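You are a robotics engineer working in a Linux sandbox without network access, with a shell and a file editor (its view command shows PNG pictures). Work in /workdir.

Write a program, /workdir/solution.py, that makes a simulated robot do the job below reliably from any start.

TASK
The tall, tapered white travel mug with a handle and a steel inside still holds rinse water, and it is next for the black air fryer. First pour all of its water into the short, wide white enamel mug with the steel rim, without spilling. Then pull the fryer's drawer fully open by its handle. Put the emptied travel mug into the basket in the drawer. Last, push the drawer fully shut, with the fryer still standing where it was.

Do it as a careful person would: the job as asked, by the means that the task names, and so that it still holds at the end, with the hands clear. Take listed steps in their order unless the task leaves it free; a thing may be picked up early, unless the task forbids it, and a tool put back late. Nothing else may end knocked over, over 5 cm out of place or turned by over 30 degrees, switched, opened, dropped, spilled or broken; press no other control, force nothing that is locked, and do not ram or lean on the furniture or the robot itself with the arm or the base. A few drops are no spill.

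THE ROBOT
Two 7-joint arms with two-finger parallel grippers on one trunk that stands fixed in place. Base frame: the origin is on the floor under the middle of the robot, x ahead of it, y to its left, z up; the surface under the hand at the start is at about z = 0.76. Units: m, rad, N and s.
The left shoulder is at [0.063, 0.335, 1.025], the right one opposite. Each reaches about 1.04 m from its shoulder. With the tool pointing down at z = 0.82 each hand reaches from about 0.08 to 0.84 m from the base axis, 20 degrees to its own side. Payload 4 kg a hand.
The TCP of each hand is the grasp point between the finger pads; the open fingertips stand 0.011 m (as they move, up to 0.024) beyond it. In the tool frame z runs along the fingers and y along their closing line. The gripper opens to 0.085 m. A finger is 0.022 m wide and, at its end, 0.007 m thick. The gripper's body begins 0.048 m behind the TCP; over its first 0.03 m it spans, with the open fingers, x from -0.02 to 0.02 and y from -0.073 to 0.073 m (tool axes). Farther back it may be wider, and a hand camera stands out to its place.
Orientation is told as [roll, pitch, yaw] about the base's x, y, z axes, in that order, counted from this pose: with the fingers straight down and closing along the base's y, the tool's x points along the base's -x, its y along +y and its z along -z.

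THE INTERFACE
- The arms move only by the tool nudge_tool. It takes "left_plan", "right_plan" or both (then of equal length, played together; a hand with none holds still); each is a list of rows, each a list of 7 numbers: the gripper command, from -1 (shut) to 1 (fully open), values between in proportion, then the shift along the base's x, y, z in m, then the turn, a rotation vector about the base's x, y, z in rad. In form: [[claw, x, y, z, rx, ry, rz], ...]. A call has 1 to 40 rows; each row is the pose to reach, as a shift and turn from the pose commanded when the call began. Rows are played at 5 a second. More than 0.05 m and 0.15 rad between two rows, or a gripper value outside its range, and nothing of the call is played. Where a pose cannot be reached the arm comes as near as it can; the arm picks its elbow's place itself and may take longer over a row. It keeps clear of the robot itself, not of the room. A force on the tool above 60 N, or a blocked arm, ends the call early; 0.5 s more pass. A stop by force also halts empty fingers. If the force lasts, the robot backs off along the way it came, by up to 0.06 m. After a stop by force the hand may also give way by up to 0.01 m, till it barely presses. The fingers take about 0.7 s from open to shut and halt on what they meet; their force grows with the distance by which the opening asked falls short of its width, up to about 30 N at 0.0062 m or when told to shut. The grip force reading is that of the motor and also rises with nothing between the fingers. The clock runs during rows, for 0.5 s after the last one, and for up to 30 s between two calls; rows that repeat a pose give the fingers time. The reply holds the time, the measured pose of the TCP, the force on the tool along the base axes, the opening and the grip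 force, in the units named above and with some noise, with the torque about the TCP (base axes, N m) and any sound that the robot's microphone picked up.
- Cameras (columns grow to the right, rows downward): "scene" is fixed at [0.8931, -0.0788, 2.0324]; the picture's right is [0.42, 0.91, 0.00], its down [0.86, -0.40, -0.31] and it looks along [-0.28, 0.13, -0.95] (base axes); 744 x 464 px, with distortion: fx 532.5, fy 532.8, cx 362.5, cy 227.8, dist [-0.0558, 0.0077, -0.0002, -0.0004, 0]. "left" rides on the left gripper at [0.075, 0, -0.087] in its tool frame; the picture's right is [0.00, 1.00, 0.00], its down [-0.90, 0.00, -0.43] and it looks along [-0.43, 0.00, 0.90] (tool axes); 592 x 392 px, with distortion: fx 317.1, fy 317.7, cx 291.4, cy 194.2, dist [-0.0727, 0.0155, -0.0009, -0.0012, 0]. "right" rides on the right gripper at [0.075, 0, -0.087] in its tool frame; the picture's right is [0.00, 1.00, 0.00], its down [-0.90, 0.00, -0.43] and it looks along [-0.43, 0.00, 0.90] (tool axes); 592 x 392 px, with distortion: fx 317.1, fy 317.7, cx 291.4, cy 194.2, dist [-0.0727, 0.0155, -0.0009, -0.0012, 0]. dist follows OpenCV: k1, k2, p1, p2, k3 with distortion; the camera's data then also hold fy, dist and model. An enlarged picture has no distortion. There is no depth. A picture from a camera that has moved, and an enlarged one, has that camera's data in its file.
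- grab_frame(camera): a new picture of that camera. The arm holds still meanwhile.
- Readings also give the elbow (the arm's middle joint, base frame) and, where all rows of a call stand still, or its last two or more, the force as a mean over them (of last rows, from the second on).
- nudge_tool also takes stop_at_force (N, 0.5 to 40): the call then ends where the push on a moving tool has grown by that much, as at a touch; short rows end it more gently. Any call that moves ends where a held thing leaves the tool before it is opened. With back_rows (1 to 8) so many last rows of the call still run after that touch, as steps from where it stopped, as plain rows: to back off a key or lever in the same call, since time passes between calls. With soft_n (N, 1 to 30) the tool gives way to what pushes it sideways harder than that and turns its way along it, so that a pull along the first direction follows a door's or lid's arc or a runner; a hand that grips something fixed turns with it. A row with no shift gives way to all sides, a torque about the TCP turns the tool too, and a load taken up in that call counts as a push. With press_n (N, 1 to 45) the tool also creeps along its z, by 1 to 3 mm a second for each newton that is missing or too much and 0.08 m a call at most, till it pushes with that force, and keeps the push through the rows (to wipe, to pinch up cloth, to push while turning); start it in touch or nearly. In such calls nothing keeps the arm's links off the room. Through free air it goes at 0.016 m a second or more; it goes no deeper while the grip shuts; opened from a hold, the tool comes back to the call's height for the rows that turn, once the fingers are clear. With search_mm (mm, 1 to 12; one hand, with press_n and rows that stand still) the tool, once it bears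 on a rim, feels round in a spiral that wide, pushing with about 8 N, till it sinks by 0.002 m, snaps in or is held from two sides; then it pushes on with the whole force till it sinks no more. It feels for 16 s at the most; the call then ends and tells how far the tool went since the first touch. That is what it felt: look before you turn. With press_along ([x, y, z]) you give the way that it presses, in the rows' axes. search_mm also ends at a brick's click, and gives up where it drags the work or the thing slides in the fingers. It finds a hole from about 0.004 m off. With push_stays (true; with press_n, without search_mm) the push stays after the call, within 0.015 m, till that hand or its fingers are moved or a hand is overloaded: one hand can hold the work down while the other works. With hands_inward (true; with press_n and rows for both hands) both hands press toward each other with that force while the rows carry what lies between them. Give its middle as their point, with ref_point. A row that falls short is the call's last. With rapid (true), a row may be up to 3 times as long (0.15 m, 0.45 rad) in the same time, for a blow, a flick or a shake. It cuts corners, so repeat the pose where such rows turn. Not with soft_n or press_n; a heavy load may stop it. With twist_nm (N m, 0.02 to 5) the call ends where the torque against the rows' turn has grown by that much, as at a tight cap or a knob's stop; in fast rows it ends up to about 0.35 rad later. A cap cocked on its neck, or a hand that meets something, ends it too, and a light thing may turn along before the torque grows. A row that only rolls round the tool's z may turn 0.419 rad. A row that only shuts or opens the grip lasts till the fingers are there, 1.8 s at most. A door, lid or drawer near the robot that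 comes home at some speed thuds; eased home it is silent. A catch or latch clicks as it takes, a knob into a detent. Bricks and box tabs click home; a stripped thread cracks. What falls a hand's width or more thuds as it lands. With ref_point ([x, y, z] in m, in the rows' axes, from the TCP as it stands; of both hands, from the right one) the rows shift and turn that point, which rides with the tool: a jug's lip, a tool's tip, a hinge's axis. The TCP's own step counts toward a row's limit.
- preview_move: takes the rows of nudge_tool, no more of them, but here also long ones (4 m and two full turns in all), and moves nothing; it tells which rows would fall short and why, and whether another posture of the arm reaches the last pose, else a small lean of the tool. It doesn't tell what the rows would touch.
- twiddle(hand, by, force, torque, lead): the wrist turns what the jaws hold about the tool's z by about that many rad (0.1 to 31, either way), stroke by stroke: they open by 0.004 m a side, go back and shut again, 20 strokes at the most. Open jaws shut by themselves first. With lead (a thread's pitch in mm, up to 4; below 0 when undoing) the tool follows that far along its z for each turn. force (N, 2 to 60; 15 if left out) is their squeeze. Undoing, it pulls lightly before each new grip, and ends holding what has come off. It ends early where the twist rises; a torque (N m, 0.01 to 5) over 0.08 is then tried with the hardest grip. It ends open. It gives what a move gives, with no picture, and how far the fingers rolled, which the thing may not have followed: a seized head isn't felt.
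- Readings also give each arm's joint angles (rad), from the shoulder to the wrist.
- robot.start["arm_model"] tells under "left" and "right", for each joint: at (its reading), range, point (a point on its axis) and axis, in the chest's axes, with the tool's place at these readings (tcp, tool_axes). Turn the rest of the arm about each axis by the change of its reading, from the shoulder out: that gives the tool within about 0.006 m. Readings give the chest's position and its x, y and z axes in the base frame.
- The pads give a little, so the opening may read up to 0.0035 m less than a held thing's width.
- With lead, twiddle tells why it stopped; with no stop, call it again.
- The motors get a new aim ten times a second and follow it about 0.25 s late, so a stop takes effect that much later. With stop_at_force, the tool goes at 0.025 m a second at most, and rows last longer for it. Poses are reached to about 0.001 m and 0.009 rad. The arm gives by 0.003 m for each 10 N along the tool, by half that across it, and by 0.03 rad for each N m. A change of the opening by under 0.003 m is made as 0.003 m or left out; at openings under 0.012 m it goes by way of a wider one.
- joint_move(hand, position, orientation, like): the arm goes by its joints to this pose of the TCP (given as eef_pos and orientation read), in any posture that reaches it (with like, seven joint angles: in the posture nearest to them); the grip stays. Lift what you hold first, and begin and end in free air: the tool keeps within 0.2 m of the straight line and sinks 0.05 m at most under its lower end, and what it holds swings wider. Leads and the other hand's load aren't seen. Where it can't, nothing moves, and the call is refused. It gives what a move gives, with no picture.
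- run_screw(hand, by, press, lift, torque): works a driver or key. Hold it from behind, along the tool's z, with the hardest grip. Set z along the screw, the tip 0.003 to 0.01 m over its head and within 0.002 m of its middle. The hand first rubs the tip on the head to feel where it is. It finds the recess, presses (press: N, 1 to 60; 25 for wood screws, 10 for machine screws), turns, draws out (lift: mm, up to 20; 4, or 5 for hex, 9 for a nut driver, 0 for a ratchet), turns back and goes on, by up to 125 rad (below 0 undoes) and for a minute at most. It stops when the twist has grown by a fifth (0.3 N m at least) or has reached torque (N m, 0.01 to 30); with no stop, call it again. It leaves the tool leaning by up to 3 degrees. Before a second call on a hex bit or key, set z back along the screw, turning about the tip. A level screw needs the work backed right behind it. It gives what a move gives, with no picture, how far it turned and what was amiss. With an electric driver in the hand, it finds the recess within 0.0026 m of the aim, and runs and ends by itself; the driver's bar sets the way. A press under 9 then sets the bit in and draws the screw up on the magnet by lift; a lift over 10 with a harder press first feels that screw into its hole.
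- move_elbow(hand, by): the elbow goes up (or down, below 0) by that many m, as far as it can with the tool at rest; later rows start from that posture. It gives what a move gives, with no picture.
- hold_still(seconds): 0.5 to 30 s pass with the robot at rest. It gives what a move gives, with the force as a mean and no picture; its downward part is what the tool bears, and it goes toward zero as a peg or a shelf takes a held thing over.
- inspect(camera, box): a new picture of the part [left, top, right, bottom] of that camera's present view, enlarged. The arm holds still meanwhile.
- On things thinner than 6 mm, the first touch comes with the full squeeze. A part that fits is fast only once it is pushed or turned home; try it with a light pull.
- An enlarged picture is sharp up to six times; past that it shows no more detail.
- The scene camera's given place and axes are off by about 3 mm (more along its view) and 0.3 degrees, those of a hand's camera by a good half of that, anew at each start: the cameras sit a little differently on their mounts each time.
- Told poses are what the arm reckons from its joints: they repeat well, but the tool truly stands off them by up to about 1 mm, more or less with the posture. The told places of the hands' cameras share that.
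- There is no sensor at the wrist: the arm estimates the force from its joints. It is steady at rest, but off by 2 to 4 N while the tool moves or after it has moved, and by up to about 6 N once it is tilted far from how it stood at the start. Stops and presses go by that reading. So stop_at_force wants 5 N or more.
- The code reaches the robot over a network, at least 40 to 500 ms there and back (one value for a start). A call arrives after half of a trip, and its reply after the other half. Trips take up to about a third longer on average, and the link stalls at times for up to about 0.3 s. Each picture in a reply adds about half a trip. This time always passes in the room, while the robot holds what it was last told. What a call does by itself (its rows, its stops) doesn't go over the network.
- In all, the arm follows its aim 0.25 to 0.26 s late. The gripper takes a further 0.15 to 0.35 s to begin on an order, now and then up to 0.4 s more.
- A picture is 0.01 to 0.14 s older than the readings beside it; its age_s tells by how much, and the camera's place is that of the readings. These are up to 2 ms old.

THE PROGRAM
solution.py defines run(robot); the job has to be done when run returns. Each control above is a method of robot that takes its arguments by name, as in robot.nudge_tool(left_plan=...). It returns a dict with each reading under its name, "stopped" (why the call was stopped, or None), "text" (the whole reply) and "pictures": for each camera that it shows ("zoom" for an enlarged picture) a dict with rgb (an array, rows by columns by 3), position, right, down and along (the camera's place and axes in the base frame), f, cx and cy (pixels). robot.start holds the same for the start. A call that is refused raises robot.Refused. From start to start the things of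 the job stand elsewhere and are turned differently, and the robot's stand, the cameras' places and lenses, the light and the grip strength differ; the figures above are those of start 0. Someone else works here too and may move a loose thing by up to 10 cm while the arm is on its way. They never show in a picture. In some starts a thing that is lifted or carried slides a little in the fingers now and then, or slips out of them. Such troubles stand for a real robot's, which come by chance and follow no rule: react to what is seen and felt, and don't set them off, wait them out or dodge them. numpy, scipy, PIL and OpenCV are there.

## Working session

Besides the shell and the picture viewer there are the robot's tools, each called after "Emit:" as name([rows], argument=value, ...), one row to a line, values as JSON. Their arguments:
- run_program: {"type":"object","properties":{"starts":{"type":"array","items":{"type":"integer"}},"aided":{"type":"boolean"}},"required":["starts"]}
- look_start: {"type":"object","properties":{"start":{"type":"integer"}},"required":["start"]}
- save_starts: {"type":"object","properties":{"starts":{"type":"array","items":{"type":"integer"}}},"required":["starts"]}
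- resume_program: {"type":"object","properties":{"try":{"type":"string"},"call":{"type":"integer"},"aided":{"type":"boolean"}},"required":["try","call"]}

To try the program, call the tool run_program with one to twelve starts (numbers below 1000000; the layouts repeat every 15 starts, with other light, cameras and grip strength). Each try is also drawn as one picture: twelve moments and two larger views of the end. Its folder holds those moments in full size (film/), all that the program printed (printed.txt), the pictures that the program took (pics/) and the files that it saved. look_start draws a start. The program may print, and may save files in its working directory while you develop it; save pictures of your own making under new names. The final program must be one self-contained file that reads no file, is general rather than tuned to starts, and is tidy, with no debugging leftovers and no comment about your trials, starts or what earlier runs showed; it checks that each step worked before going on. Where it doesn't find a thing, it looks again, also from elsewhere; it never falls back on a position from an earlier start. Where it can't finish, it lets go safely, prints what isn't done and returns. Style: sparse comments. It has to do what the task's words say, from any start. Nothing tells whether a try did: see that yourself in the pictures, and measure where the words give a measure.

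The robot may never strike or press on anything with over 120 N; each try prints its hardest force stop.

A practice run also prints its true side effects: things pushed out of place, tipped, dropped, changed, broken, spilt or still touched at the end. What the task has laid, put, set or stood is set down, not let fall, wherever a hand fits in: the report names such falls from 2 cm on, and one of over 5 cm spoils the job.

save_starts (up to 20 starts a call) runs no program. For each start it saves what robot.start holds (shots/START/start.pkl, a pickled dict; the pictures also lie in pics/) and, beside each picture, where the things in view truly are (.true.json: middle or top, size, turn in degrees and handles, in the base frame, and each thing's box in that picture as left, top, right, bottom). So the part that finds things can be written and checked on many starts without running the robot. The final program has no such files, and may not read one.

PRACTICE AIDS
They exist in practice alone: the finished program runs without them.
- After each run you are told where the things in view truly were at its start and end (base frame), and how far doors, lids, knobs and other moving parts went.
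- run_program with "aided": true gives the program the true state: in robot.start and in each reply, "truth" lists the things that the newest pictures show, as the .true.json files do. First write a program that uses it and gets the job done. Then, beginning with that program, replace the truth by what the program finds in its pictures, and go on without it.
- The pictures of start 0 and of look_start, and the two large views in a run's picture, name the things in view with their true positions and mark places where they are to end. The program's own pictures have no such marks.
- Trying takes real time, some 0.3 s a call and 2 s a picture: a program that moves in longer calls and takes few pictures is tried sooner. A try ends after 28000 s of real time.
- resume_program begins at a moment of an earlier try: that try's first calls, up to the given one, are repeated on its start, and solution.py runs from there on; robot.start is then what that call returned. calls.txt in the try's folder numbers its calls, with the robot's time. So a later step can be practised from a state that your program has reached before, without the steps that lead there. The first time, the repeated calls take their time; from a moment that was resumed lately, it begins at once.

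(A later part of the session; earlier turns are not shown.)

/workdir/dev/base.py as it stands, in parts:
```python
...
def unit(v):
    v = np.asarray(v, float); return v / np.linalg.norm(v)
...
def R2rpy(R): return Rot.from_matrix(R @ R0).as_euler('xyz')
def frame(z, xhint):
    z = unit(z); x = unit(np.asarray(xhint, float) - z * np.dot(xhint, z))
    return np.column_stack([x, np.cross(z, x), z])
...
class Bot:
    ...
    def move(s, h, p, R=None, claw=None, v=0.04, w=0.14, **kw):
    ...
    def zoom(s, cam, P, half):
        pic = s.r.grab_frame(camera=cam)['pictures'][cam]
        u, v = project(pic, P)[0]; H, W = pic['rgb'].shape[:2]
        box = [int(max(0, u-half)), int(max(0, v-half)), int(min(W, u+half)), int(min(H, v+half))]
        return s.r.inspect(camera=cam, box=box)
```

Emit:
run_program(starts=[0], aided=true)

```text
start 0: the program ran to its end; ended at 17 s after 16 calls; force stops 0; side effects: none; picture: runs/002_start0/film.png
truly, at the start (base frame, m): travel mug middle [0.369, 0.175, 0.822], turned 158.0 degrees; enamel mug middle [0.341, -0.292, 0.799], turned -171.0 degrees; air fryer drawer middle [0.853, 0.206, 0.864], slid to 0.0 (shut 0.0, open 0.235)
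truly, at the end (base frame, m): travel mug middle [0.369, 0.175, 0.822], turned 158.0 degrees; enamel mug middle [0.341, -0.292, 0.799], turned -171.0 degrees; air fryer drawer middle [0.853, 0.206, 0.864], slid to 0.0 (shut 0.0, open 0.235); tumbler lid middle [0.642, 0.038, 0.768], turned -70.0 degrees; button guard middle [0.82, 0.13, 0.956], slid to 0.0 (shut 0.0, open 0.022); basket release button middle [0.821, 0.131, 0.95], slid to -0.0 (shut 0.0, open 0.005); green silicone wrap hasp middle [0.807, 0.059, 0.774], turned to 128.0 degrees (shut 0.0, open -80.0); green silicone wrap latch bar middle [0.807, 0.061, 0.764], turned 95.0 degrees; air fryer timer dial middle [0.847, 0.192, 1.045], turned to 0.0 degrees (shut 0.0, open 300.0); green silicone wrap middle [0.816, -0.051, 0.762], its own corners [[0.88, -0.151, 0.766], [0.864, 0.058, 0.766], [0.752, 0.049, 0.766], [0.769, -0.16, 0.766]], 100% lying open; air fryer temperature dial middle [0.869, 0.239, 1.066], turned to 0.0 degrees (shut 0.0, open 240.0); fryer basket middle [0.884, 0.277, 0.866], turned -113.0 degrees; air fryer middle [0.886, 0.28, 0.912], turned -113.0 degrees; teal silicone wrap hook bar middle [0.918, 0.138, 0.764], turned -89.0 degrees; teal silicone wrap middle [0.921, 0.023, 0.763], its own corners [[0.859, 0.126, 0.766], [0.863, -0.082, 0.768], [0.982, -0.079, 0.766], [0.978, 0.128, 0.766]], 100% lying open; green silicone wrap hook bar middle [0.825, -0.166, 0.764], turned 95.0 degrees
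truly, parts that move: air fryer drawer slides from 0 (shut) to 235 (open) mm: 0 at the start, 0 to 0 on the way, 0 at the end; button guard slides from 0 (shut) to 22 (open) mm: 0 at the start, 0 to 0 on the way, 0 at the end; basket release button slides from 0 (shut) to 5 (open) mm: -0 at the start, -0 to -0 on the way, -0 at the end; green silicone wrap hasp turns from 0 (shut) to -80 (open) degrees: 128 at the start, 128 to 128 on the way, 128 at the end; air fryer timer dial turns from 0 (shut) to 300 (open) degrees: 0 at the start, 0 to 0 on the way, 0 at the end; air fryer temperature dial turns from 0 (shut) to 240 (open) degrees: 0 at the start, 0 to 0 on the way, 0 at the end
[{'name': 'travel mug', 'centre': [0.369, 0.175, 0.822], 'size': [0.119, 0.084, 0.124], 'yaw': 158.0, 'tilt': 0, 'foot_top_z': [0.76, 0.884]}, {'name': 'enamel mug', 'centre': [0.341, -0.292, 0.799], 'size': [0.112, 0.083, 0.078], 'yaw': -171.0, 'tilt': 0, 'foot_top_z': [0.76, 0.838]}, {'name': 'air fryer drawer', 'centre': [0.853, 0.206, 0.864], 'handles': [[0.806, 0.098, 0.901]], 'moves': 'slides', 'axis': [-0.4, -0.92, 0.0], 'now': 0.0, 'shut_open': [0.0, 0.235]}]
5.11 times; it has an f, cx and cy of its own
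{'position': array([ 0.8931, -0.0788,  2.0324]), 'right': array([0.421 , 0.9071, 0.    ]), 'down': array([ 0.8613, -0.3998, -0.3136]), 'along': array([-0.2845,  0.132 , -0.9495]), 'f': 2722.7, 'cx': 353.9, 'cy': 588.4, 'age_s': 0.045, 'rgb': (462, 744, 3)}
right move [ 0.45 -0.15  1.1 ] -> [0.4492, -0.1499, 1.1008] [0.005, 1.04, -2.782] [-1.1, -1.6, -0.9] 0.0851 None [0.773, -0.237, 0.169, 2.405, -1.312, -0.248, 1.211]
clock: 11.1
left_eef_pos: [0.3408, 0.159, 1.2213]
left_orientation: [0.0, 0.0, -0.002]
left_ft_force: [0.8, -1.2, -1.7]
left_wrist_torque: [0.19, 0.03, -0.04]
left_gripper_width: 0.0851
left_gripper_force: 0.0
left_joint angles: [0.538, 0.063, -0.007, 1.23, 0.0, 1.848, 2.599]
left_elbow: [0.0849, 0.3213, 1.445]
right_eef_pos: [0.4492, -0.1499, 1.1008]
right_orientation: [0.005, 1.04, -2.782]
right_ft_force: [-1.1, -1.6, -0.9]
right_wrist_torque: [0.06, -0.31, 0.32]
right_gripper_width: 0.0851
right_gripper_force: 0.0
right_joint angles: [0.773, -0.237, 0.169, 2.405, -1.312, -0.248, 1.211]
right_elbow: [-0.006, -0.402, 1.434]
right joints allow a turn about the tool's z of: [4.363, -4.538]
chest position: [-0.0001, 0.0002, 1.0248]
chest axes: [[1.0, 0.0, 0.0], [0.0, 1.0, 0.0], [0.0, 0.0, 1.0]]
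dict_keys(['stopped', 'text', 'clock', 'left_eef_pos', 'left_orientation', 'left_ft_force', 'left_wrist_torque', 'left_gripper_width', 'left_gripper_force', 'left_joint angles', 'left_elbow', 'right_eef_pos', 'right_orientation', 'right_ft_force', 'right_wrist_torque', 'right_gripper_width', 'right_gripper_force', 'right_joint angles', 'right_elbow', "right joints allow a turn about the tool's z of", 'chest position', 'chest axes', 'truth', 'pictures']) dict_keys([])
right move [0.58 0.1  0.95] -> [0.5799, 0.0998, 0.9498] [0.0, 1.372, 2.826] [-0.4, -0.9, -0.4] 0.0851 None [1.246, 1.03, 0.173, 1.375, -1.74, -1.25, 0.773]
```

```bash
cd /workdir; ls runs/002_start0 runs/002_start0/pics; cat runs/002_start0/calls.txt; cat > dev/sheet.py <<'EOF'
import sys
from PIL import Image
out=sys.argv[1]; cols=int(sys.argv[2]); fs=sys.argv[3:]
ims=[Image.open(f).convert('RGB') for f in fs]
w=max(i.width for i in ims); h=max(i.height for i in ims)
rows=(len(ims)+cols-1)//cols
W=Image.new('RGB',(w*cols,h*rows))
for k,i in enumerate(ims): W.paste(i,((k%cols)*w,(k//cols)*h))
W.save(out)
EOF
python3 dev/sheet.py pics/a.png 2 $(ls runs/002_start0/pics/*zoom*.png)
```

```text
runs/002_start0:
calls.txt
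film
film.png
pics
printed.txt
solution.py

runs/002_start0/pics:
000_left.json
000_left.png
000_right.json
000_right.png
000_scene.json
000_scene.png
001_scene.json
001_scene.png
002_zoom.json
002_zoom.png
003_scene.json
003_scene.png
004_zoom.json
004_zoom.png
005_right.json
005_right.png
006_zoom.json
006_zoom.png
007_right.json
007_right.png
008_zoom.json
008_zoom.png
009_left.json
009_left.png
010_zoom.json
010_zoom.png
013_right.json
013_right.png
014_zoom.json
014_zoom.png
016_right.json
016_right.png
017_zoom.json
017_zoom.png
1 0.2 s grab_frame
2 0.8 s inspect
3 1.4 s grab_frame
4 2.0 s inspect
5 2.6 s grab_frame
6 3.2 s inspect
7 3.8 s grab_frame
8 4.4 s inspect
9 4.9 s grab_frame
10 5.5 s inspect
11 11.1 s nudge_tool
12 11.5 s grab_frame
13 12.1 s inspect
14 15.2 s nudge_tool
15 15.6 s grab_frame
16 16.2 s inspect
```

View /workdir/pics/a.png

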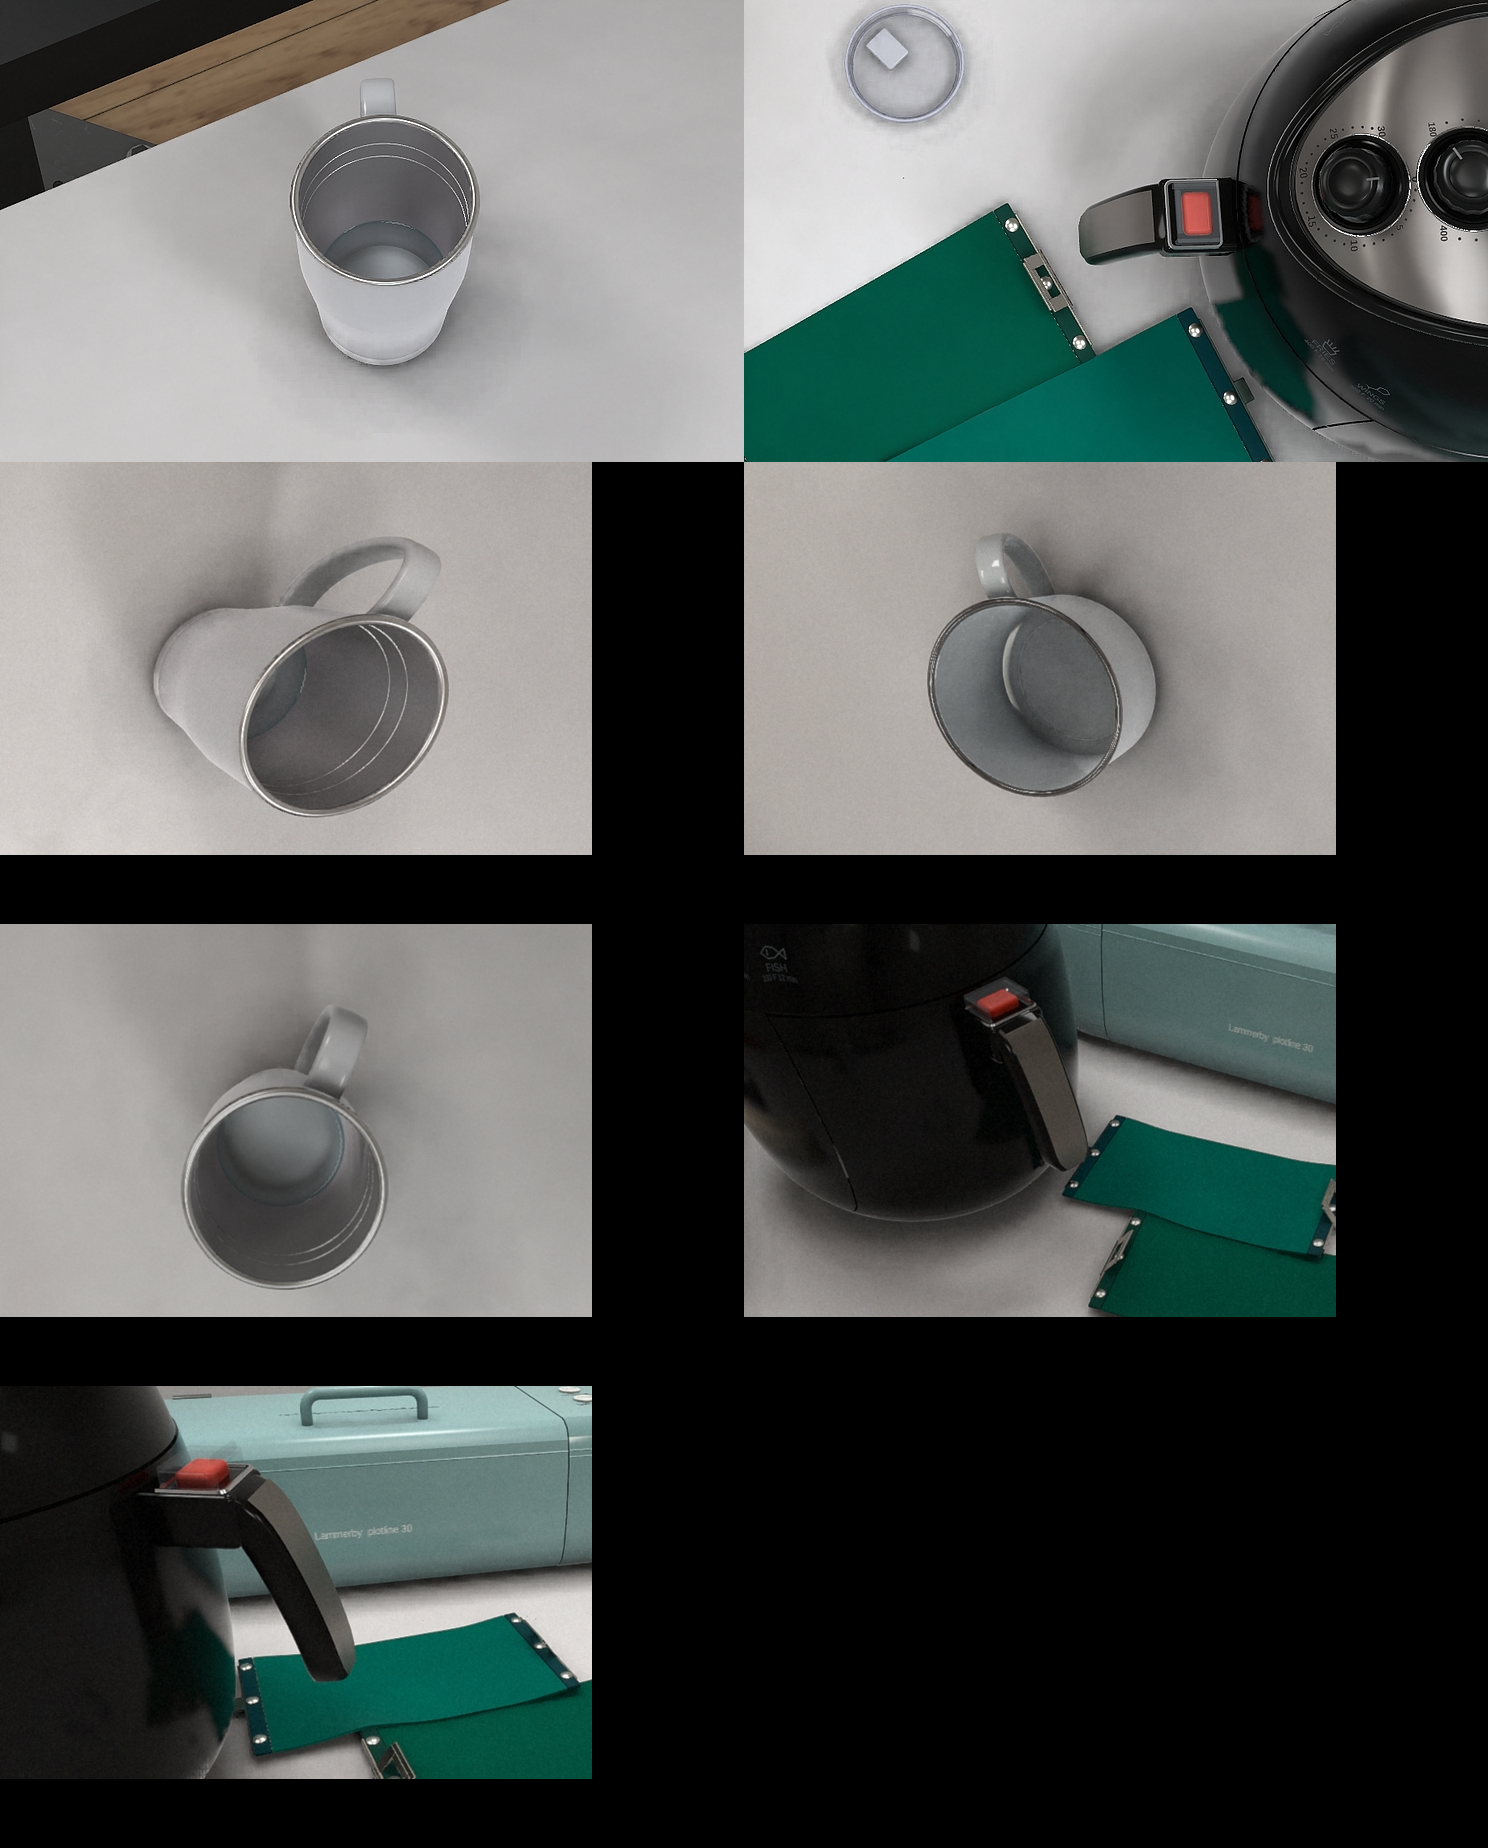

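View /workdir/runs/002_start0/film.png

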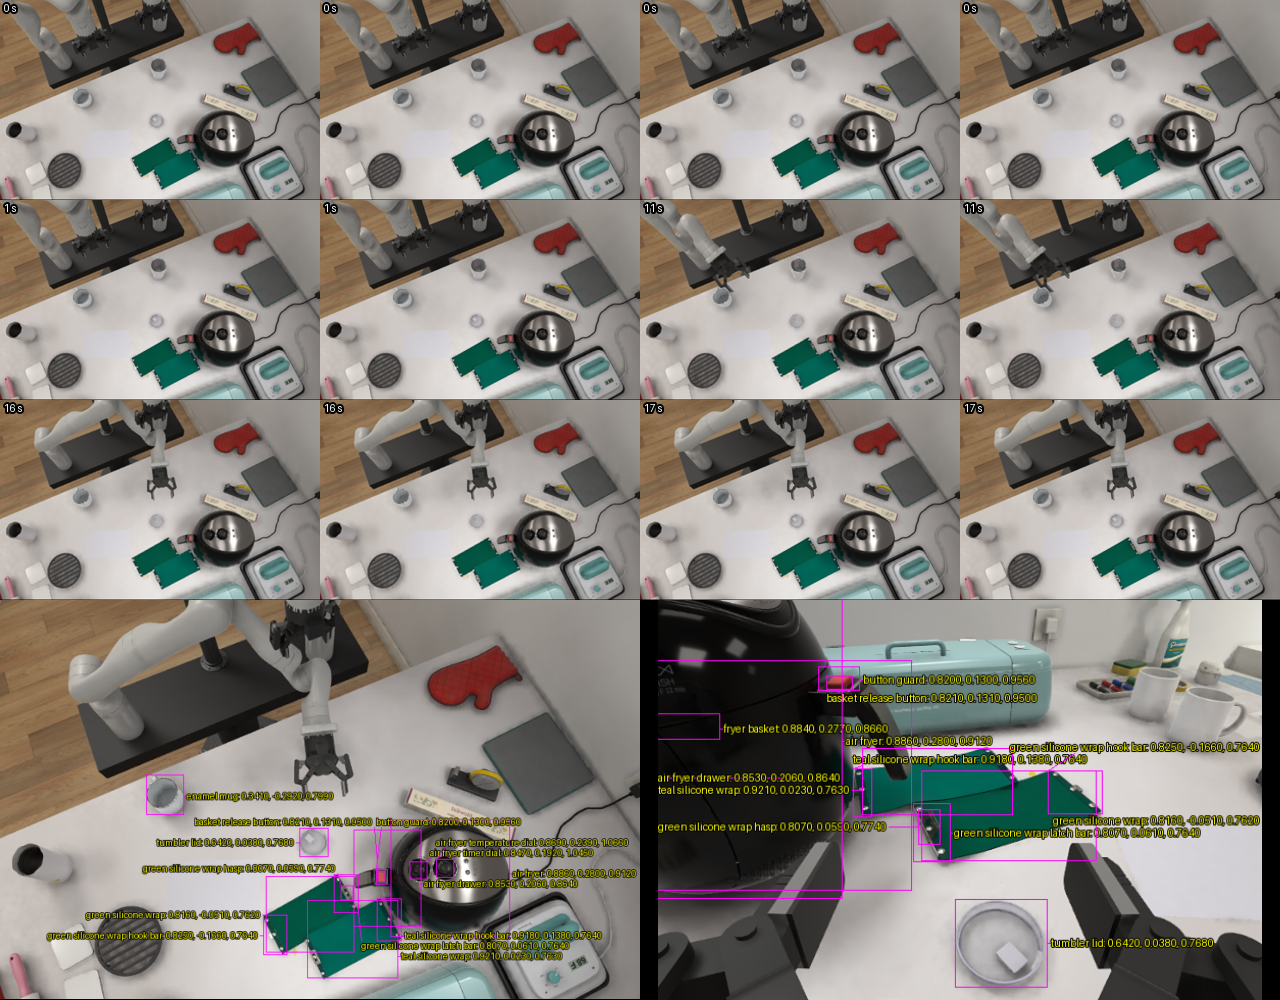

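```bash
cd /workdir; cat > dev/tri.py <<'EOF'
import json, numpy as np, cv2
from PIL import Image
from base import *
def load(path):
    d = json.load(open(path.replace('.png', '.json')))
    d = {k: (np.array(v) if isinstance(v, list) else v) for k, v in d.items()}
    d['rgb'] = np.array(Image.open(path).convert('RGB')); return d
def ray(pic, u, v):
    x = (u - pic['cx'])/pic['f']; y = (v - pic['cy'])/pic.get('fy', pic['f'])
    if pic.get('dist') is not None:
        x, y = cv2.undistortPoints(np.array([[[x, y]]], float), np.eye(3), np.array(pic['dist'], float))[0, 0]
    return unit(pic['along'] + x*pic['right'] + y*pic['down'])
def on_plane(pic, u, v, p0, n):
    d = ray(pic, u, v); return pic['position'] + d*np.dot(np.array(p0)-pic['position'], n)/np.dot(d, n)
def tri(obs):
    A = np.zeros((3,3)); b = np.zeros(3)
    for pic, u, v in obs:
        d = ray(pic, u, v); M = np.eye(3)-np.outer(d, d); A += M; b += M@pic['position']
    return np.linalg.solve(A, b)
EOF
cd dev; python3 -c "
from tri import *
p=load('../runs/002_start0/pics/017_zoom.png')
ax=np.array([np.cos(np.radians(-113.3)),np.sin(np.radians(-113.3)),0]); n=np.array([ax[1],-ax[0],0])
print(ax,n)
btn=np.array([0.821,0.131,0.95])
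for name,(u,v) in dict(btn=(203,1470),top=(240,1497),knee=(272,1530),tipo=(338,1660),tip=(320,1677),tipin=(303,1660),inner=(243,1545),root=(140,1540)).items():
    P=on_plane(p,u,v-1386,btn+n*(0.013 if name!='btn' else 0),n); print(name,P.round(4), ((P-btn)@ax).round(4))
p=load('../runs/002_start0/pics/004_zoom.png')
for name,(u,v,z) in dict(b=(1197,213,0.955),a=(1152,187,0.94),c=(1158,252,0.94),t1=(1082,215,0.86),t2=(1082,262,0.86)).items():
    P=on_plane(p,u-744,v,[0,0,z],[0,0,1]); print(name,P.round(4), ((P-btn)@ax).round(4),((P-btn)@n).round(4))
"
cat > kin.py <<'EOF'
import numpy as np, pickle
from scipy.spatial.transform import Rotation as Rot
def rot(a, t):
    K = np.array([[0,-a[2],a[1]],[a[2],0,-a[0]],[-a[1],a[0],0]])
    return np.eye(3)+np.sin(t)*K+(1-np.cos(t))*K@K
class Arm:
    def __init__(s, m, chest):
        s.at=np.array(m['at']); s.rng=np.array(m['range']); s.pt=np.array(m['point'])+chest
        s.ax=np.array(m['axis']); s.ax/=np.linalg.norm(s.ax,axis=1)[:,None]
        s.tcp=np.array(m['tcp'])+chest; s.R=np.array(m['tool_axes']).T
    def fk(s,q):
        R=np.eye(3); t=np.zeros(3); P=[]; A=[]
        for i in range(7):
            p=R@s.pt[i]+t; a=R@s.ax[i]; P.append(p); A.append(a)
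            D=rot(a,q[i]-s.at[i]); R=D@R; t=D@(t-p)+p
        return R@s.tcp+t, R@s.R, np.array(P), np.array(A)
EOF
python3 -c "
from kin import *
from base import *
s=pickle.load(open('../shots/0/start.pkl','rb'))
a=Arm(s['arm_model']['right'],np.array(s['chest position']))
p,R,P,A=a.fk([1.246, 1.03, 0.173, 1.375, -1.74, -1.25, 0.773]); print(p,R2rpy(R))
np.set_printoptions(precision=4,suppress=True)
for h in ('left','right'):
    a=Arm(s['arm_model'][h],np.array(s['chest position']))
    p,R,P,A=a.fk(np.zeros(7)); print(p,R,P,A,sep='\n')
"
```

```text
[-0.3955455  -0.91844638  0.        ] [-0.91844638  0.3955455   0.        ]
btn [0.8209 0.1307 0.9531] 0.0003
top [0.8013 0.118  0.9467] 0.0197
knee [0.7968 0.1076 0.9331] 0.0311
tipo [0.788  0.0873 0.8699] 0.0532
tip [0.792  0.0964 0.8596] 0.0433
tipin [0.7948 0.1031 0.8689] 0.036
inner [0.8023 0.1204 0.9259] 0.0171
root [0.8205 0.1626 0.9263] -0.0288
b [0.8197 0.1351 0.955 ] -0.0032 0.0028
a [0.7954 0.122  0.94  ] 0.0184 0.02
c [0.8286 0.1087 0.94  ] 0.0175 -0.0158
t1 [0.7855 0.0914 0.86  ] 0.0504 0.0169
t2 [0.8102 0.0791 0.86  ] 0.052 -0.0106
[0.57990273 0.10000596 0.94949853] [-2.03719746e-03  1.37078269e+00  2.82286027e+00]
[0.0598 0.3288 2.0693]
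[[-1.     -0.0001  0.0001]
 [ 0.0001 -1.      0.    ]
 [ 0.0001  0.      1.    ]]
[[0.0599 0.3302 0.8964]
 [0.06   0.3356 1.0248]
 [0.0599 0.3419 1.2352]
 [0.0599 0.3356 1.4455]
 [0.0599 0.3292 1.6539]
 [0.0599 0.329  1.7598]
 [0.0598 0.3288 1.9272]]
[[ 0.      0.     -1.    ]
 [ 0.0001  1.      0.    ]
 [-0.      0.      1.    ]
 [ 0.      1.      0.    ]
 [ 0.     -0.      1.    ]
 [ 0.0001  1.      0.    ]
 [ 0.0001  0.      1.    ]]
[ 0.0597 -0.3284  2.0694]
[[-1.     -0.     -0.0001]
 [ 0.     -1.     -0.    ]
 [-0.0001 -0.      1.    ]]
[[ 0.0599 -0.3298  0.8964]
 [ 0.0599 -0.3352  1.0248]
 [ 0.0599 -0.3415  1.2351]
 [ 0.0599 -0.3352  1.4456]
 [ 0.0599 -0.3288  1.654 ]
 [ 0.0598 -0.3286  1.7599]
 [ 0.0597 -0.3284  1.9273]]
[[ 0.      0.      1.    ]
 [ 0.      1.      0.    ]
 [ 0.0001 -0.     -1.    ]
 [ 0.      1.      0.    ]
 [ 0.0002 -0.0001 -1.    ]
 [-0.0001  1.     -0.    ]
 [ 0.0001  0.     -1.    ]]
```

```bash
cd /workdir; cat > dev/e2.py <<'EOF'
def run(robot):
    b = Bot(robot)
    T = {t['name']: t for t in robot.start['truth']}
    tm = np.array(T['travel mug']['centre']); em = np.array(T['enamel mug']['centre'])
    hd = np.array(T['air fryer drawer']['handles'][0])
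    ax = np.array([np.cos(np.radians(-113.3)), np.sin(np.radians(-113.3)), 0])
    up = np.array([0, 0, 1.])
    # side view of the mug
    b.move('left', [0.35, 0.40, 1.25])
    Rv = frame([0.1, 0.95, -0.25], up)
    b.move('right', [0.50, -0.05, 1.1], frame([-0.45, 0.85, -0.3], up))
    b.move('right', [0.46, 0.0, 0.86], frame([-0.45, 0.85, -0.15], up))
    b.zoom('right', tm, 160)
    b.move('right', [0.50, -0.05, 1.1], frame([-0.45, 0.85, -0.3], up))
    a = np.radians(35)
    z = -ax*np.cos(a) - up*np.sin(a)
    R = frame(z, up)
    b.move('right', hd - 0.12*z, R)
    b.zoom('right', hd, 100)
    b.move('right', hd - 0.05*z, R, claw=0.5)
    robot.grab_frame(camera='right')
    b.move('right', hd, R, v=0.015)
    robot.grab_frame(camera='right')
    r = b.move('right', hd, R, claw=-1); print(r['text'])
    for s in (0.01, 0.03, 0.1, 0.2, 0.225, 0.235, 0.245):
        r = b.move('right', hd + ax*s, R, v=0.005, stop_at_force=30)
        print([ (t['name'], t.get('now')) for t in r.get('truth', []) if 'now' in t])
        if r['stopped']: break
    print(r['text'])
    r = b.zoom('scene', hd + ax*0.03, 110)
    print(r['truth'])
    bc = np.array([0.884, 0.277, 0.866]) + ax*0.235
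    b.move('left', [0.60, 0.14, 1.15], frame([0.6, -0.22, -0.7], up))
    r = b.zoom('left', bc, 150)
    print(r['truth'])
    b.move('left', [0.70, 0.10, 1.12], frame([0.5, -0.18, -0.8], up))
    r = b.zoom('left', bc, 180)
EOF
cat dev/base.py dev/e2.py > solution.py
```

```text
(no output)
```

Emit:
run_program(starts=[0], aided=true)

```text
start 0: the program ran to its end; ended at 52 s after 29 calls; force stops 0; side effects: fryer drawer is still touched; picture: runs/003_start0/film.png
truly, at the start (base frame, m): travel mug middle [0.369, 0.175, 0.822], turned 158.0 degrees; enamel mug middle [0.341, -0.292, 0.799], turned -171.0 degrees; air fryer drawer middle [0.853, 0.206, 0.864], slid to 0.0 (shut 0.0, open 0.235)
truly, at the end (base frame, m): travel mug middle [0.369, 0.175, 0.822], turned 158.0 degrees; enamel mug middle [0.341, -0.292, 0.799], turned -171.0 degrees; air fryer drawer middle [0.757, -0.01, 0.863], slid to 0.235 (shut 0.0, open 0.235); air fryer basket top [0.789, 0.062, 0.806], turned -114.0 degrees; basket release button middle [0.724, -0.085, 0.948], slid to -0.0 (shut 0.0, open 0.005); button guard middle [0.723, -0.086, 0.954], slid to 0.0 (shut 0.0, open 0.022); basket catch middle [0.744, -0.04, 0.939], slid to -0.0 (shut 0.0, open 0.012); green silicone wrap hook bar middle [0.825, -0.166, 0.764], turned 95.0 degrees; green silicone wrap middle [0.816, -0.051, 0.762], its own corners [[0.88, -0.151, 0.766], [0.864, 0.058, 0.766], [0.752, 0.049, 0.766], [0.769, -0.16, 0.766]], 100% lying open; air fryer timer dial middle [0.846, 0.189, 1.044], turned to 0.0 degrees (shut 0.0, open 300.0); fryer basket middle [0.789, 0.061, 0.865], turned -114.0 degrees; butcher paper sheet middle [0.64, -0.266, 0.76], its own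 corners [[0.622, -0.117, 0.76], [0.52, -0.357, 0.761], [0.658, -0.415, 0.761], [0.76, -0.176, 0.76]], 100% lying open; tumbler lid middle [0.642, 0.038, 0.768], turned -70.0 degrees; air fryer temperature dial middle [0.868, 0.237, 1.067], turned to 0.0 degrees (shut 0.0, open 240.0); heat tape piece middle [0.889, -0.13, 0.76], turned -42.0 degrees; teal silicone wrap hasp middle [0.923, -0.087, 0.775], turned to 124.0 degrees (shut 0.0, open -80.0)
truly, parts that move: air fryer drawer slides from 0 (shut) to 235 (open) mm: 0 at the start, 0 to 235 on the way, 235 at the end; button guard slides from 0 (shut) to 22 (open) mm: 0 at the start, 0 to 0 on the way, 0 at the end; basket release button slides from 0 (shut) to 5 (open) mm: -0 at the start, -0 to -0 on the way, -0 at the end; air fryer timer dial turns from 0 (shut) to 300 (open) degrees: 0 at the start, 0 to 0 on the way, 0 at the end; green silicone wrap hasp turns from 0 (shut) to -80 (open) degrees: 128 at the start, 128 to 128 on the way, 128 at the end; teal silicone wrap hasp turns from 0 (shut) to -80 (open) degrees: 124 at the start, 124 to 124 on the way, 124 at the end; air fryer temperature dial turns from 0 (shut) to 240 (open) degrees: 0 at the start, 0 to 0 on the way, 0 at the end; basket catch slides from 0 (shut) to 12 (open) mm: -0 at the start, -0 to -0 on the way, -0 at the end
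t release button', 'centre': [0.724, -0.085, 0.948], 'handles': [[0.724, -0.085, 0.953]], 'moves': 'slides', 'axis': [0.0, 0.01, -1.0], 'now': -0.0, 'shut_open': [0.0, 0.005]}, {'name': 'button guard', 'centre': [0.724, -0.086, 0.954], 'handles': [[0.72, -0.095, 0.957]], 'moves': 'slides', 'axis': [-0.41, -0.91, -0.01], 'now': 0.0, 'shut_open': [0.0, 0.022]}, {'name': 'basket catch', 'centre': [0.744, -0.04, 0.939], 'moves': 'slides', 'axis': [-0.41, -0.91, -0.01], 'now': -0.0, 'shut_open': [0.0, 0.012]}, {'name': 'green silicone wrap hook bar', 'centre': [0.825, -0.166, 0.764], 'size': [0.018, 0.112, 0.008], 'yaw': 95.0, 'tilt': 1, 'foot_top_z': [0.76, 0.768]}, {'name': 'green silicone wrap', 'centre': [0.816, -0.051, 0.762], 'corners': [[0.88, -0.151, 0.766], [0.864, 0.058, 0.766], [0.752, 0.049, 0.766], [0.769, -0.16, 0.766]], 'top_z': 0.766, 'own_corners': [[0.88, -0.151, 0.766], [0.864, 0.058, 0.766], [0.752, 0.049, 0.766], [0.769, -0.16, 0.766]], 'lies_open': 1.0}, {'name': 'fryer basket', 'centre': [0.789, 0.061, 0.865], 'size': [0.201, 0.201, 0.143], 'yaw': -114.0, 'tilt': 0, 'foot_top_z': [0.793, 0.937]}, {'name': 'butcher paper sheet', 'centre': [0.64, -0.266, 0.76], 'corners': [[0.76, -0.176, 0.76], [0.622, -0.117, 0.76], [0.52, -0.357, 0.761], [0.658, -0.415, 0.761]], 'top_z': 0.761, 'own_corners': [[0.622, -0.117, 0.76], [0.52, -0.357, 0.761], [0.658, -0.415, 0.761], [0.76, -0.176, 0.76]], 'lies_open': 1.0}, {'name': 'tumbler lid', 'centre': [0.642, 0.038, 0.768], 'size': [0.078, 0.078, 0.016], 'yaw': -70.0, 'tilt': 0, 'foot_top_z': [0.76, 0.776]}, {'name': 'heat tape piece', 'centre': [0.889, -0.13, 0.76], 'size': [0.016, 0.01, 0.001], 'yaw': -42.0, 'tilt': 0, 'foot_top_z': [0.76, 0.761]}, {'name': 'green silicone wrap hasp', 'centre': [0.807, 0.059, 0.774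], 'handles': [[0.808, 0.054, 0.78]], 'moves': 'turns', 'axis': [1.0, 0.08, 0.0], 'pivot': [0.807, 0.067, 0.764], 'now': 128.0, 'shut_open': [0.0, -80.0]}, {'name': 'green silicone wrap latch bar', 'centre': [0.807, 0.061, 0.764], 'size': [0.011, 0.112, 0.008], 'yaw': 95.0, 'tilt': 1, 'foot_top_z': [0.76, 0.768]}, {'name': 'teal silicone wrap hasp', 'centre': [0.923, -0.087, 0.775], 'handles': [[0.923, -0.082, 0.782]], 'moves': 'turns', 'axis': [-1.0, -0.02, 0.02], 'pivot': [0.923, -0.094, 0.765], 'now': 124.0, 'shut_open': [0.0, -80.0]}]
left move [0.7  0.1  1.12] -> [0.7004, 0.0994, 1.1195] [0.0, 0.588, 2.798] [0.7, -0.7, -0.7] 0.0851 None [3.012, -0.576, 2.318, 1.176, 0.59, 0.99, -0.326]
```

```bash
cd /workdir; cut -c1-260 runs/003_start0/printed.txt | grep -v -e elbow -e chest -e '^left_' ; ls runs/003_start0/pics/*.png; cat runs/003_start0/calls.txt | tr '\n' ';'; P=runs/003_start0/pics; python3 dev/sheet.py pics/a.png 2 $(ls $P/*zoom*.png) $(ls $P/*right.png | tail -2)
```

```text
left move [0.35 0.4  1.25] -> [0.3504, 0.3992, 1.2506] [0.0, 0.0, -0.002] [0.0, 0.1, 0.4] 0.0851 None [1.651, -0.38, 1.223, 1.211, 0.4, 2.033, 2.875]
right move [ 0.5  -0.05  1.1 ] -> [0.5005, -0.0498, 1.1004] [0.002, 1.269, -1.084] [-0.3, 0.7, -1.3] 0.0851 None [0.017, 0.775, -0.024, 1.236, -1.077, 1.817, 2.138]
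right move [0.46 0.   0.86] -> [0.4599, 0.0005, 0.8603] [-0.003, 1.419, -1.089] [1.4, -0.5, 0.0] 0.0851 None [0.068, 1.194, -0.072, 1.433, -1.122, 1.573, 2.644]
right move [ 0.5  -0.05  1.1 ] -> [0.5, -0.0498, 1.1014] [0.004, 1.269, -1.084] [2.0, -1.0, -1.0] 0.0851 None [0.017, 0.771, -0.023, 1.239, -1.079, 1.815, 2.138]
right move [0.767 0.008 0.97 ] -> [0.7676, 0.0077, 0.9704] [0.0, 0.96, -1.972] [-0.4, 0.7, -0.9] 0.0851 None [0.262, 0.915, 0.208, 1.107, -1.286, 0.965, 1.709]
right move [0.79 0.06 0.93] -> [0.7897, 0.0612, 0.9296] [0.0, 0.958, -1.97] [-0.3, -0.6, -1.7] 0.0643 None [0.321, 1.045, 0.195, 0.956, -1.286, 0.901, 1.644]
right move [0.806 0.098 0.901] -> [0.8053, 0.0985, 0.9007] [0.002, 0.958, -1.97] [-0.6, 0.8, -2.2] 0.0643 None [0.36, 1.148, 0.201, 0.815, -1.274, 0.869, 1.571]
right move [0.806 0.098 0.901] -> [0.8061, 0.0975, 0.9016] [0.002, 0.96, -1.974] [2.4, -1.8, -1.9] 0.0352 None [0.358, 1.148, 0.201, 0.815, -1.276, 0.867, 1.571]
clock: 24.6
right_eef_pos: [0.8061, 0.0975, 0.9016]
right_orientation: [0.002, 0.96, -1.974]
right_ft_force: [2.4, -1.8, -1.9]
right_mean force: [0.76, -0.72, -2.35]
right_wrist_torque: [0.28, -0.02, 0.29]
right_gripper_width: 0.0352
right_gripper_force: 29.8
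right_joint angles: [0.358, 1.148, 0.201, 0.815, -1.276, 0.867, 1.571]
right joints allow a turn about the tool's z of: [4.538, -1.571]
right move [0.802 0.089 0.901] -> [0.803, 0.0903, 0.9012] [0.002, 0.962, -1.974] [3.1, 0.2, -2.2] 0.0352 None [0.349, 1.133, 0.188, 0.852, -1.285, 0.864, 1.602]
[('air fryer drawer', 0.0079), ('basket release button', -0.0), ('button guard', 0.0), ('green silicone wrap hasp', 128.0), ('air fryer timer dial', 0.0), ('air fryer temperature dial', 0.0), ('teal silicone wrap hasp', 124.0)]
right move [0.794 0.07  0.901] -> [0.7949, 0.0716, 0.9015] [0.002, 0.962, -1.976] [4.3, -0.4, -0.5] 0.0352 None [0.332, 1.096, 0.19, 0.937, -1.321, 0.869, 1.676]
[('air fryer drawer', 0.0284), ('basket release button', -0.0), ('button guard', 0.0), ('green silicone wrap hasp', 128.0), ('air fryer timer dial', 0.0), ('teal silicone wrap hasp', 124.0), ('air fryer temperature dial', 0.0)]
right move [0.766 0.006 0.901] -> [0.7668, 0.0065, 0.9014] [0.002, 0.96, -1.976] [3.6, 1.0, 0.0] 0.0352 None [0.232, 0.998, 0.136, 1.164, -1.354, 0.881, 1.869]
[('air fryer drawer', 0.099), ('basket release button', -0.0), ('button guard', -0.0), ('green silicone wrap hasp', 128.0), ('teal silicone wrap hasp', 124.0), ('air fryer timer dial', 0.0)]
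right move [ 0.727 -0.086  0.901] -> [0.7268, -0.0856, 0.9014] [0.002, 0.96, -1.976] [1.9, 1.9, -0.2] 0.0352 None [0.091, 0.902, 0.133, 1.393, -1.382, 0.962, 2.079]
[('air fryer drawer', 0.1993), ('basket release button', -0.0), ('button guard', 0.0), ('green silicone wrap hasp', 128.0), ('teal silicone wrap hasp', 124.0)]
right move [ 0.717 -0.109  0.901] -> [0.717, -0.1086, 0.9014] [0.002, 0.96, -1.976] [-0.2, 1.1, -1.8] 0.0352 None [0.051, 0.883, 0.131, 1.435, -1.377, 0.984, 2.121]
[('air fryer drawer', 0.2244), ('basket release button', -0.0), ('button guard', 0.0), ('green silicone wrap hasp', 128.0), ('teal silicone wrap hasp', 124.0)]
right move [ 0.713 -0.118  0.901] -> [0.7134, -0.1168, 0.9015] [0.0, 0.96, -1.976] [2.2, 1.5, -0.4] 0.0352 None [0.037, 0.878, 0.133, 1.449, -1.372, 0.993, 2.133]
[('air fryer drawer', 0.2338), ('basket release button', -0.0), ('button guard', 0.0), ('green silicone wrap hasp', 128.0), ('teal silicone wrap hasp', 124.0)]
right move [ 0.709 -0.127  0.901] -> [0.7102, -0.1183, 0.8994] [0.0, 0.962, -1.981] [9.5, 13.3, -2.5] 0.0352 None [0.031, 0.874, 0.127, 1.466, -1.382, 0.988, 2.152]
[('air fryer drawer', 0.235), ('basket release button', -0.0), ('button guard', 0.0), ('green silicone wrap hasp', 128.0), ('teal silicone wrap hasp', 124.0)]
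clock: 41.2
right_eef_pos: [0.7102, -0.1183, 0.8994]
right_orientation: [0.0, 0.962, -1.981]
right_ft_force: [9.5, 13.3, -2.5]
right_wrist_torque: [0.14, -0.33, -0.21]
right_gripper_width: 0.0352
right_gripper_force: 30.2
right_joint angles: [0.031, 0.874, 0.127, 1.466, -1.382, 0.988, 2.152]
right joints allow a turn about the tool's z of: [5.236, -0.873]
[{'name': 'travel mug', 'centre': [0.369, 0.175, 0.822], 'size': [0.119, 0.084, 0.124], 'yaw': 158.0, 'tilt': 0, 'foot_top_z': [0.76, 0.884]}, {'name': 'enamel mug', 'centre': [0.341, -0.292, 0.799], 'size': [0.112, 0.083, 0.078], 'yaw': -171.0, 'tilt': 0, 'fo
left move [0.6  0.14 1.15] -> [0.601, 0.1392, 1.1489] [0.003, 0.743, 2.794] [-1.2, 0.5, -0.4] 0.0851 None [2.655, -0.176, 2.236, 1.667, 0.244, 0.628, -0.15]
[{'name': 'travel mug', 'centre': [0.369, 0.175, 0.822], 'size': [0.119, 0.084, 0.124], 'yaw': 158.0, 'tilt': 0, 'foot_top_z': [0.76, 0.884]}, {'name': 'enamel mug', 'centre': [0.341, -0.292, 0.799], 'size': [0.112, 0.083, 0.078], 'yaw': -171.0, 'tilt': 0, 'fo
left move [0.7  0.1  1.12] -> [0.7004, 0.0994, 1.1195] [0.0, 0.588, 2.798] [0.7, -0.7, -0.7] 0.0851 None [3.012, -0.576, 2.318, 1.176, 0.59, 0.99, -0.326]
runs/003_start0/pics/000_left.png
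runs/003_start0/pics/000_right.png
runs/003_start0/pics/000_scene.png
runs/003_start0/pics/006_right.png
runs/003_start0/pics/007_zoom.png
runs/003_start0/pics/011_right.png
runs/003_start0/pics/012_zoom.png
runs/003_start0/pics/014_right.png
runs/003_start0/pics/016_right.png
runs/003_start0/pics/028_scene.png
runs/003_start0/pics/029_zoom.png
runs/003_start0/pics/032_left.png
runs/003_start0/pics/033_zoom.png
runs/003_start0/pics/035_left.png
runs/003_start0/pics/036_zoom.png
1 5.6 s nudge_tool;2 8.9 s nudge_tool;3 11.2 s nudge_tool;4 11.6 s grab_frame;5 12.2 s inspect;6 14.6 s nudge_tool;7 17.3 s nudge_tool;8 17.6 s grab_frame;9 18.2 s inspect;10 19.7 s nudge_tool;11 20.1 s grab_frame;12 22.0 s nudge_tool;13 22.4 s grab_frame;14 24.6 s nudge_tool;15 26.1 s nudge_tool;16 28.0 s nudge_tool;17 31.7 s nudge_tool;18 36.6 s nudge_tool;19 38.5 s nudge_tool;20 39.8 s nudge_tool;21 41.2 s nudge_tool;22 41.6 s grab_frame;23 42.2 s inspect;24 47.9 s nudge_tool;25 48.2 s grab_frame;26 48.8 s inspect;27 50.6 s nudge_tool;28 51.0 s grab_frame;29 51.6 s inspect;
```

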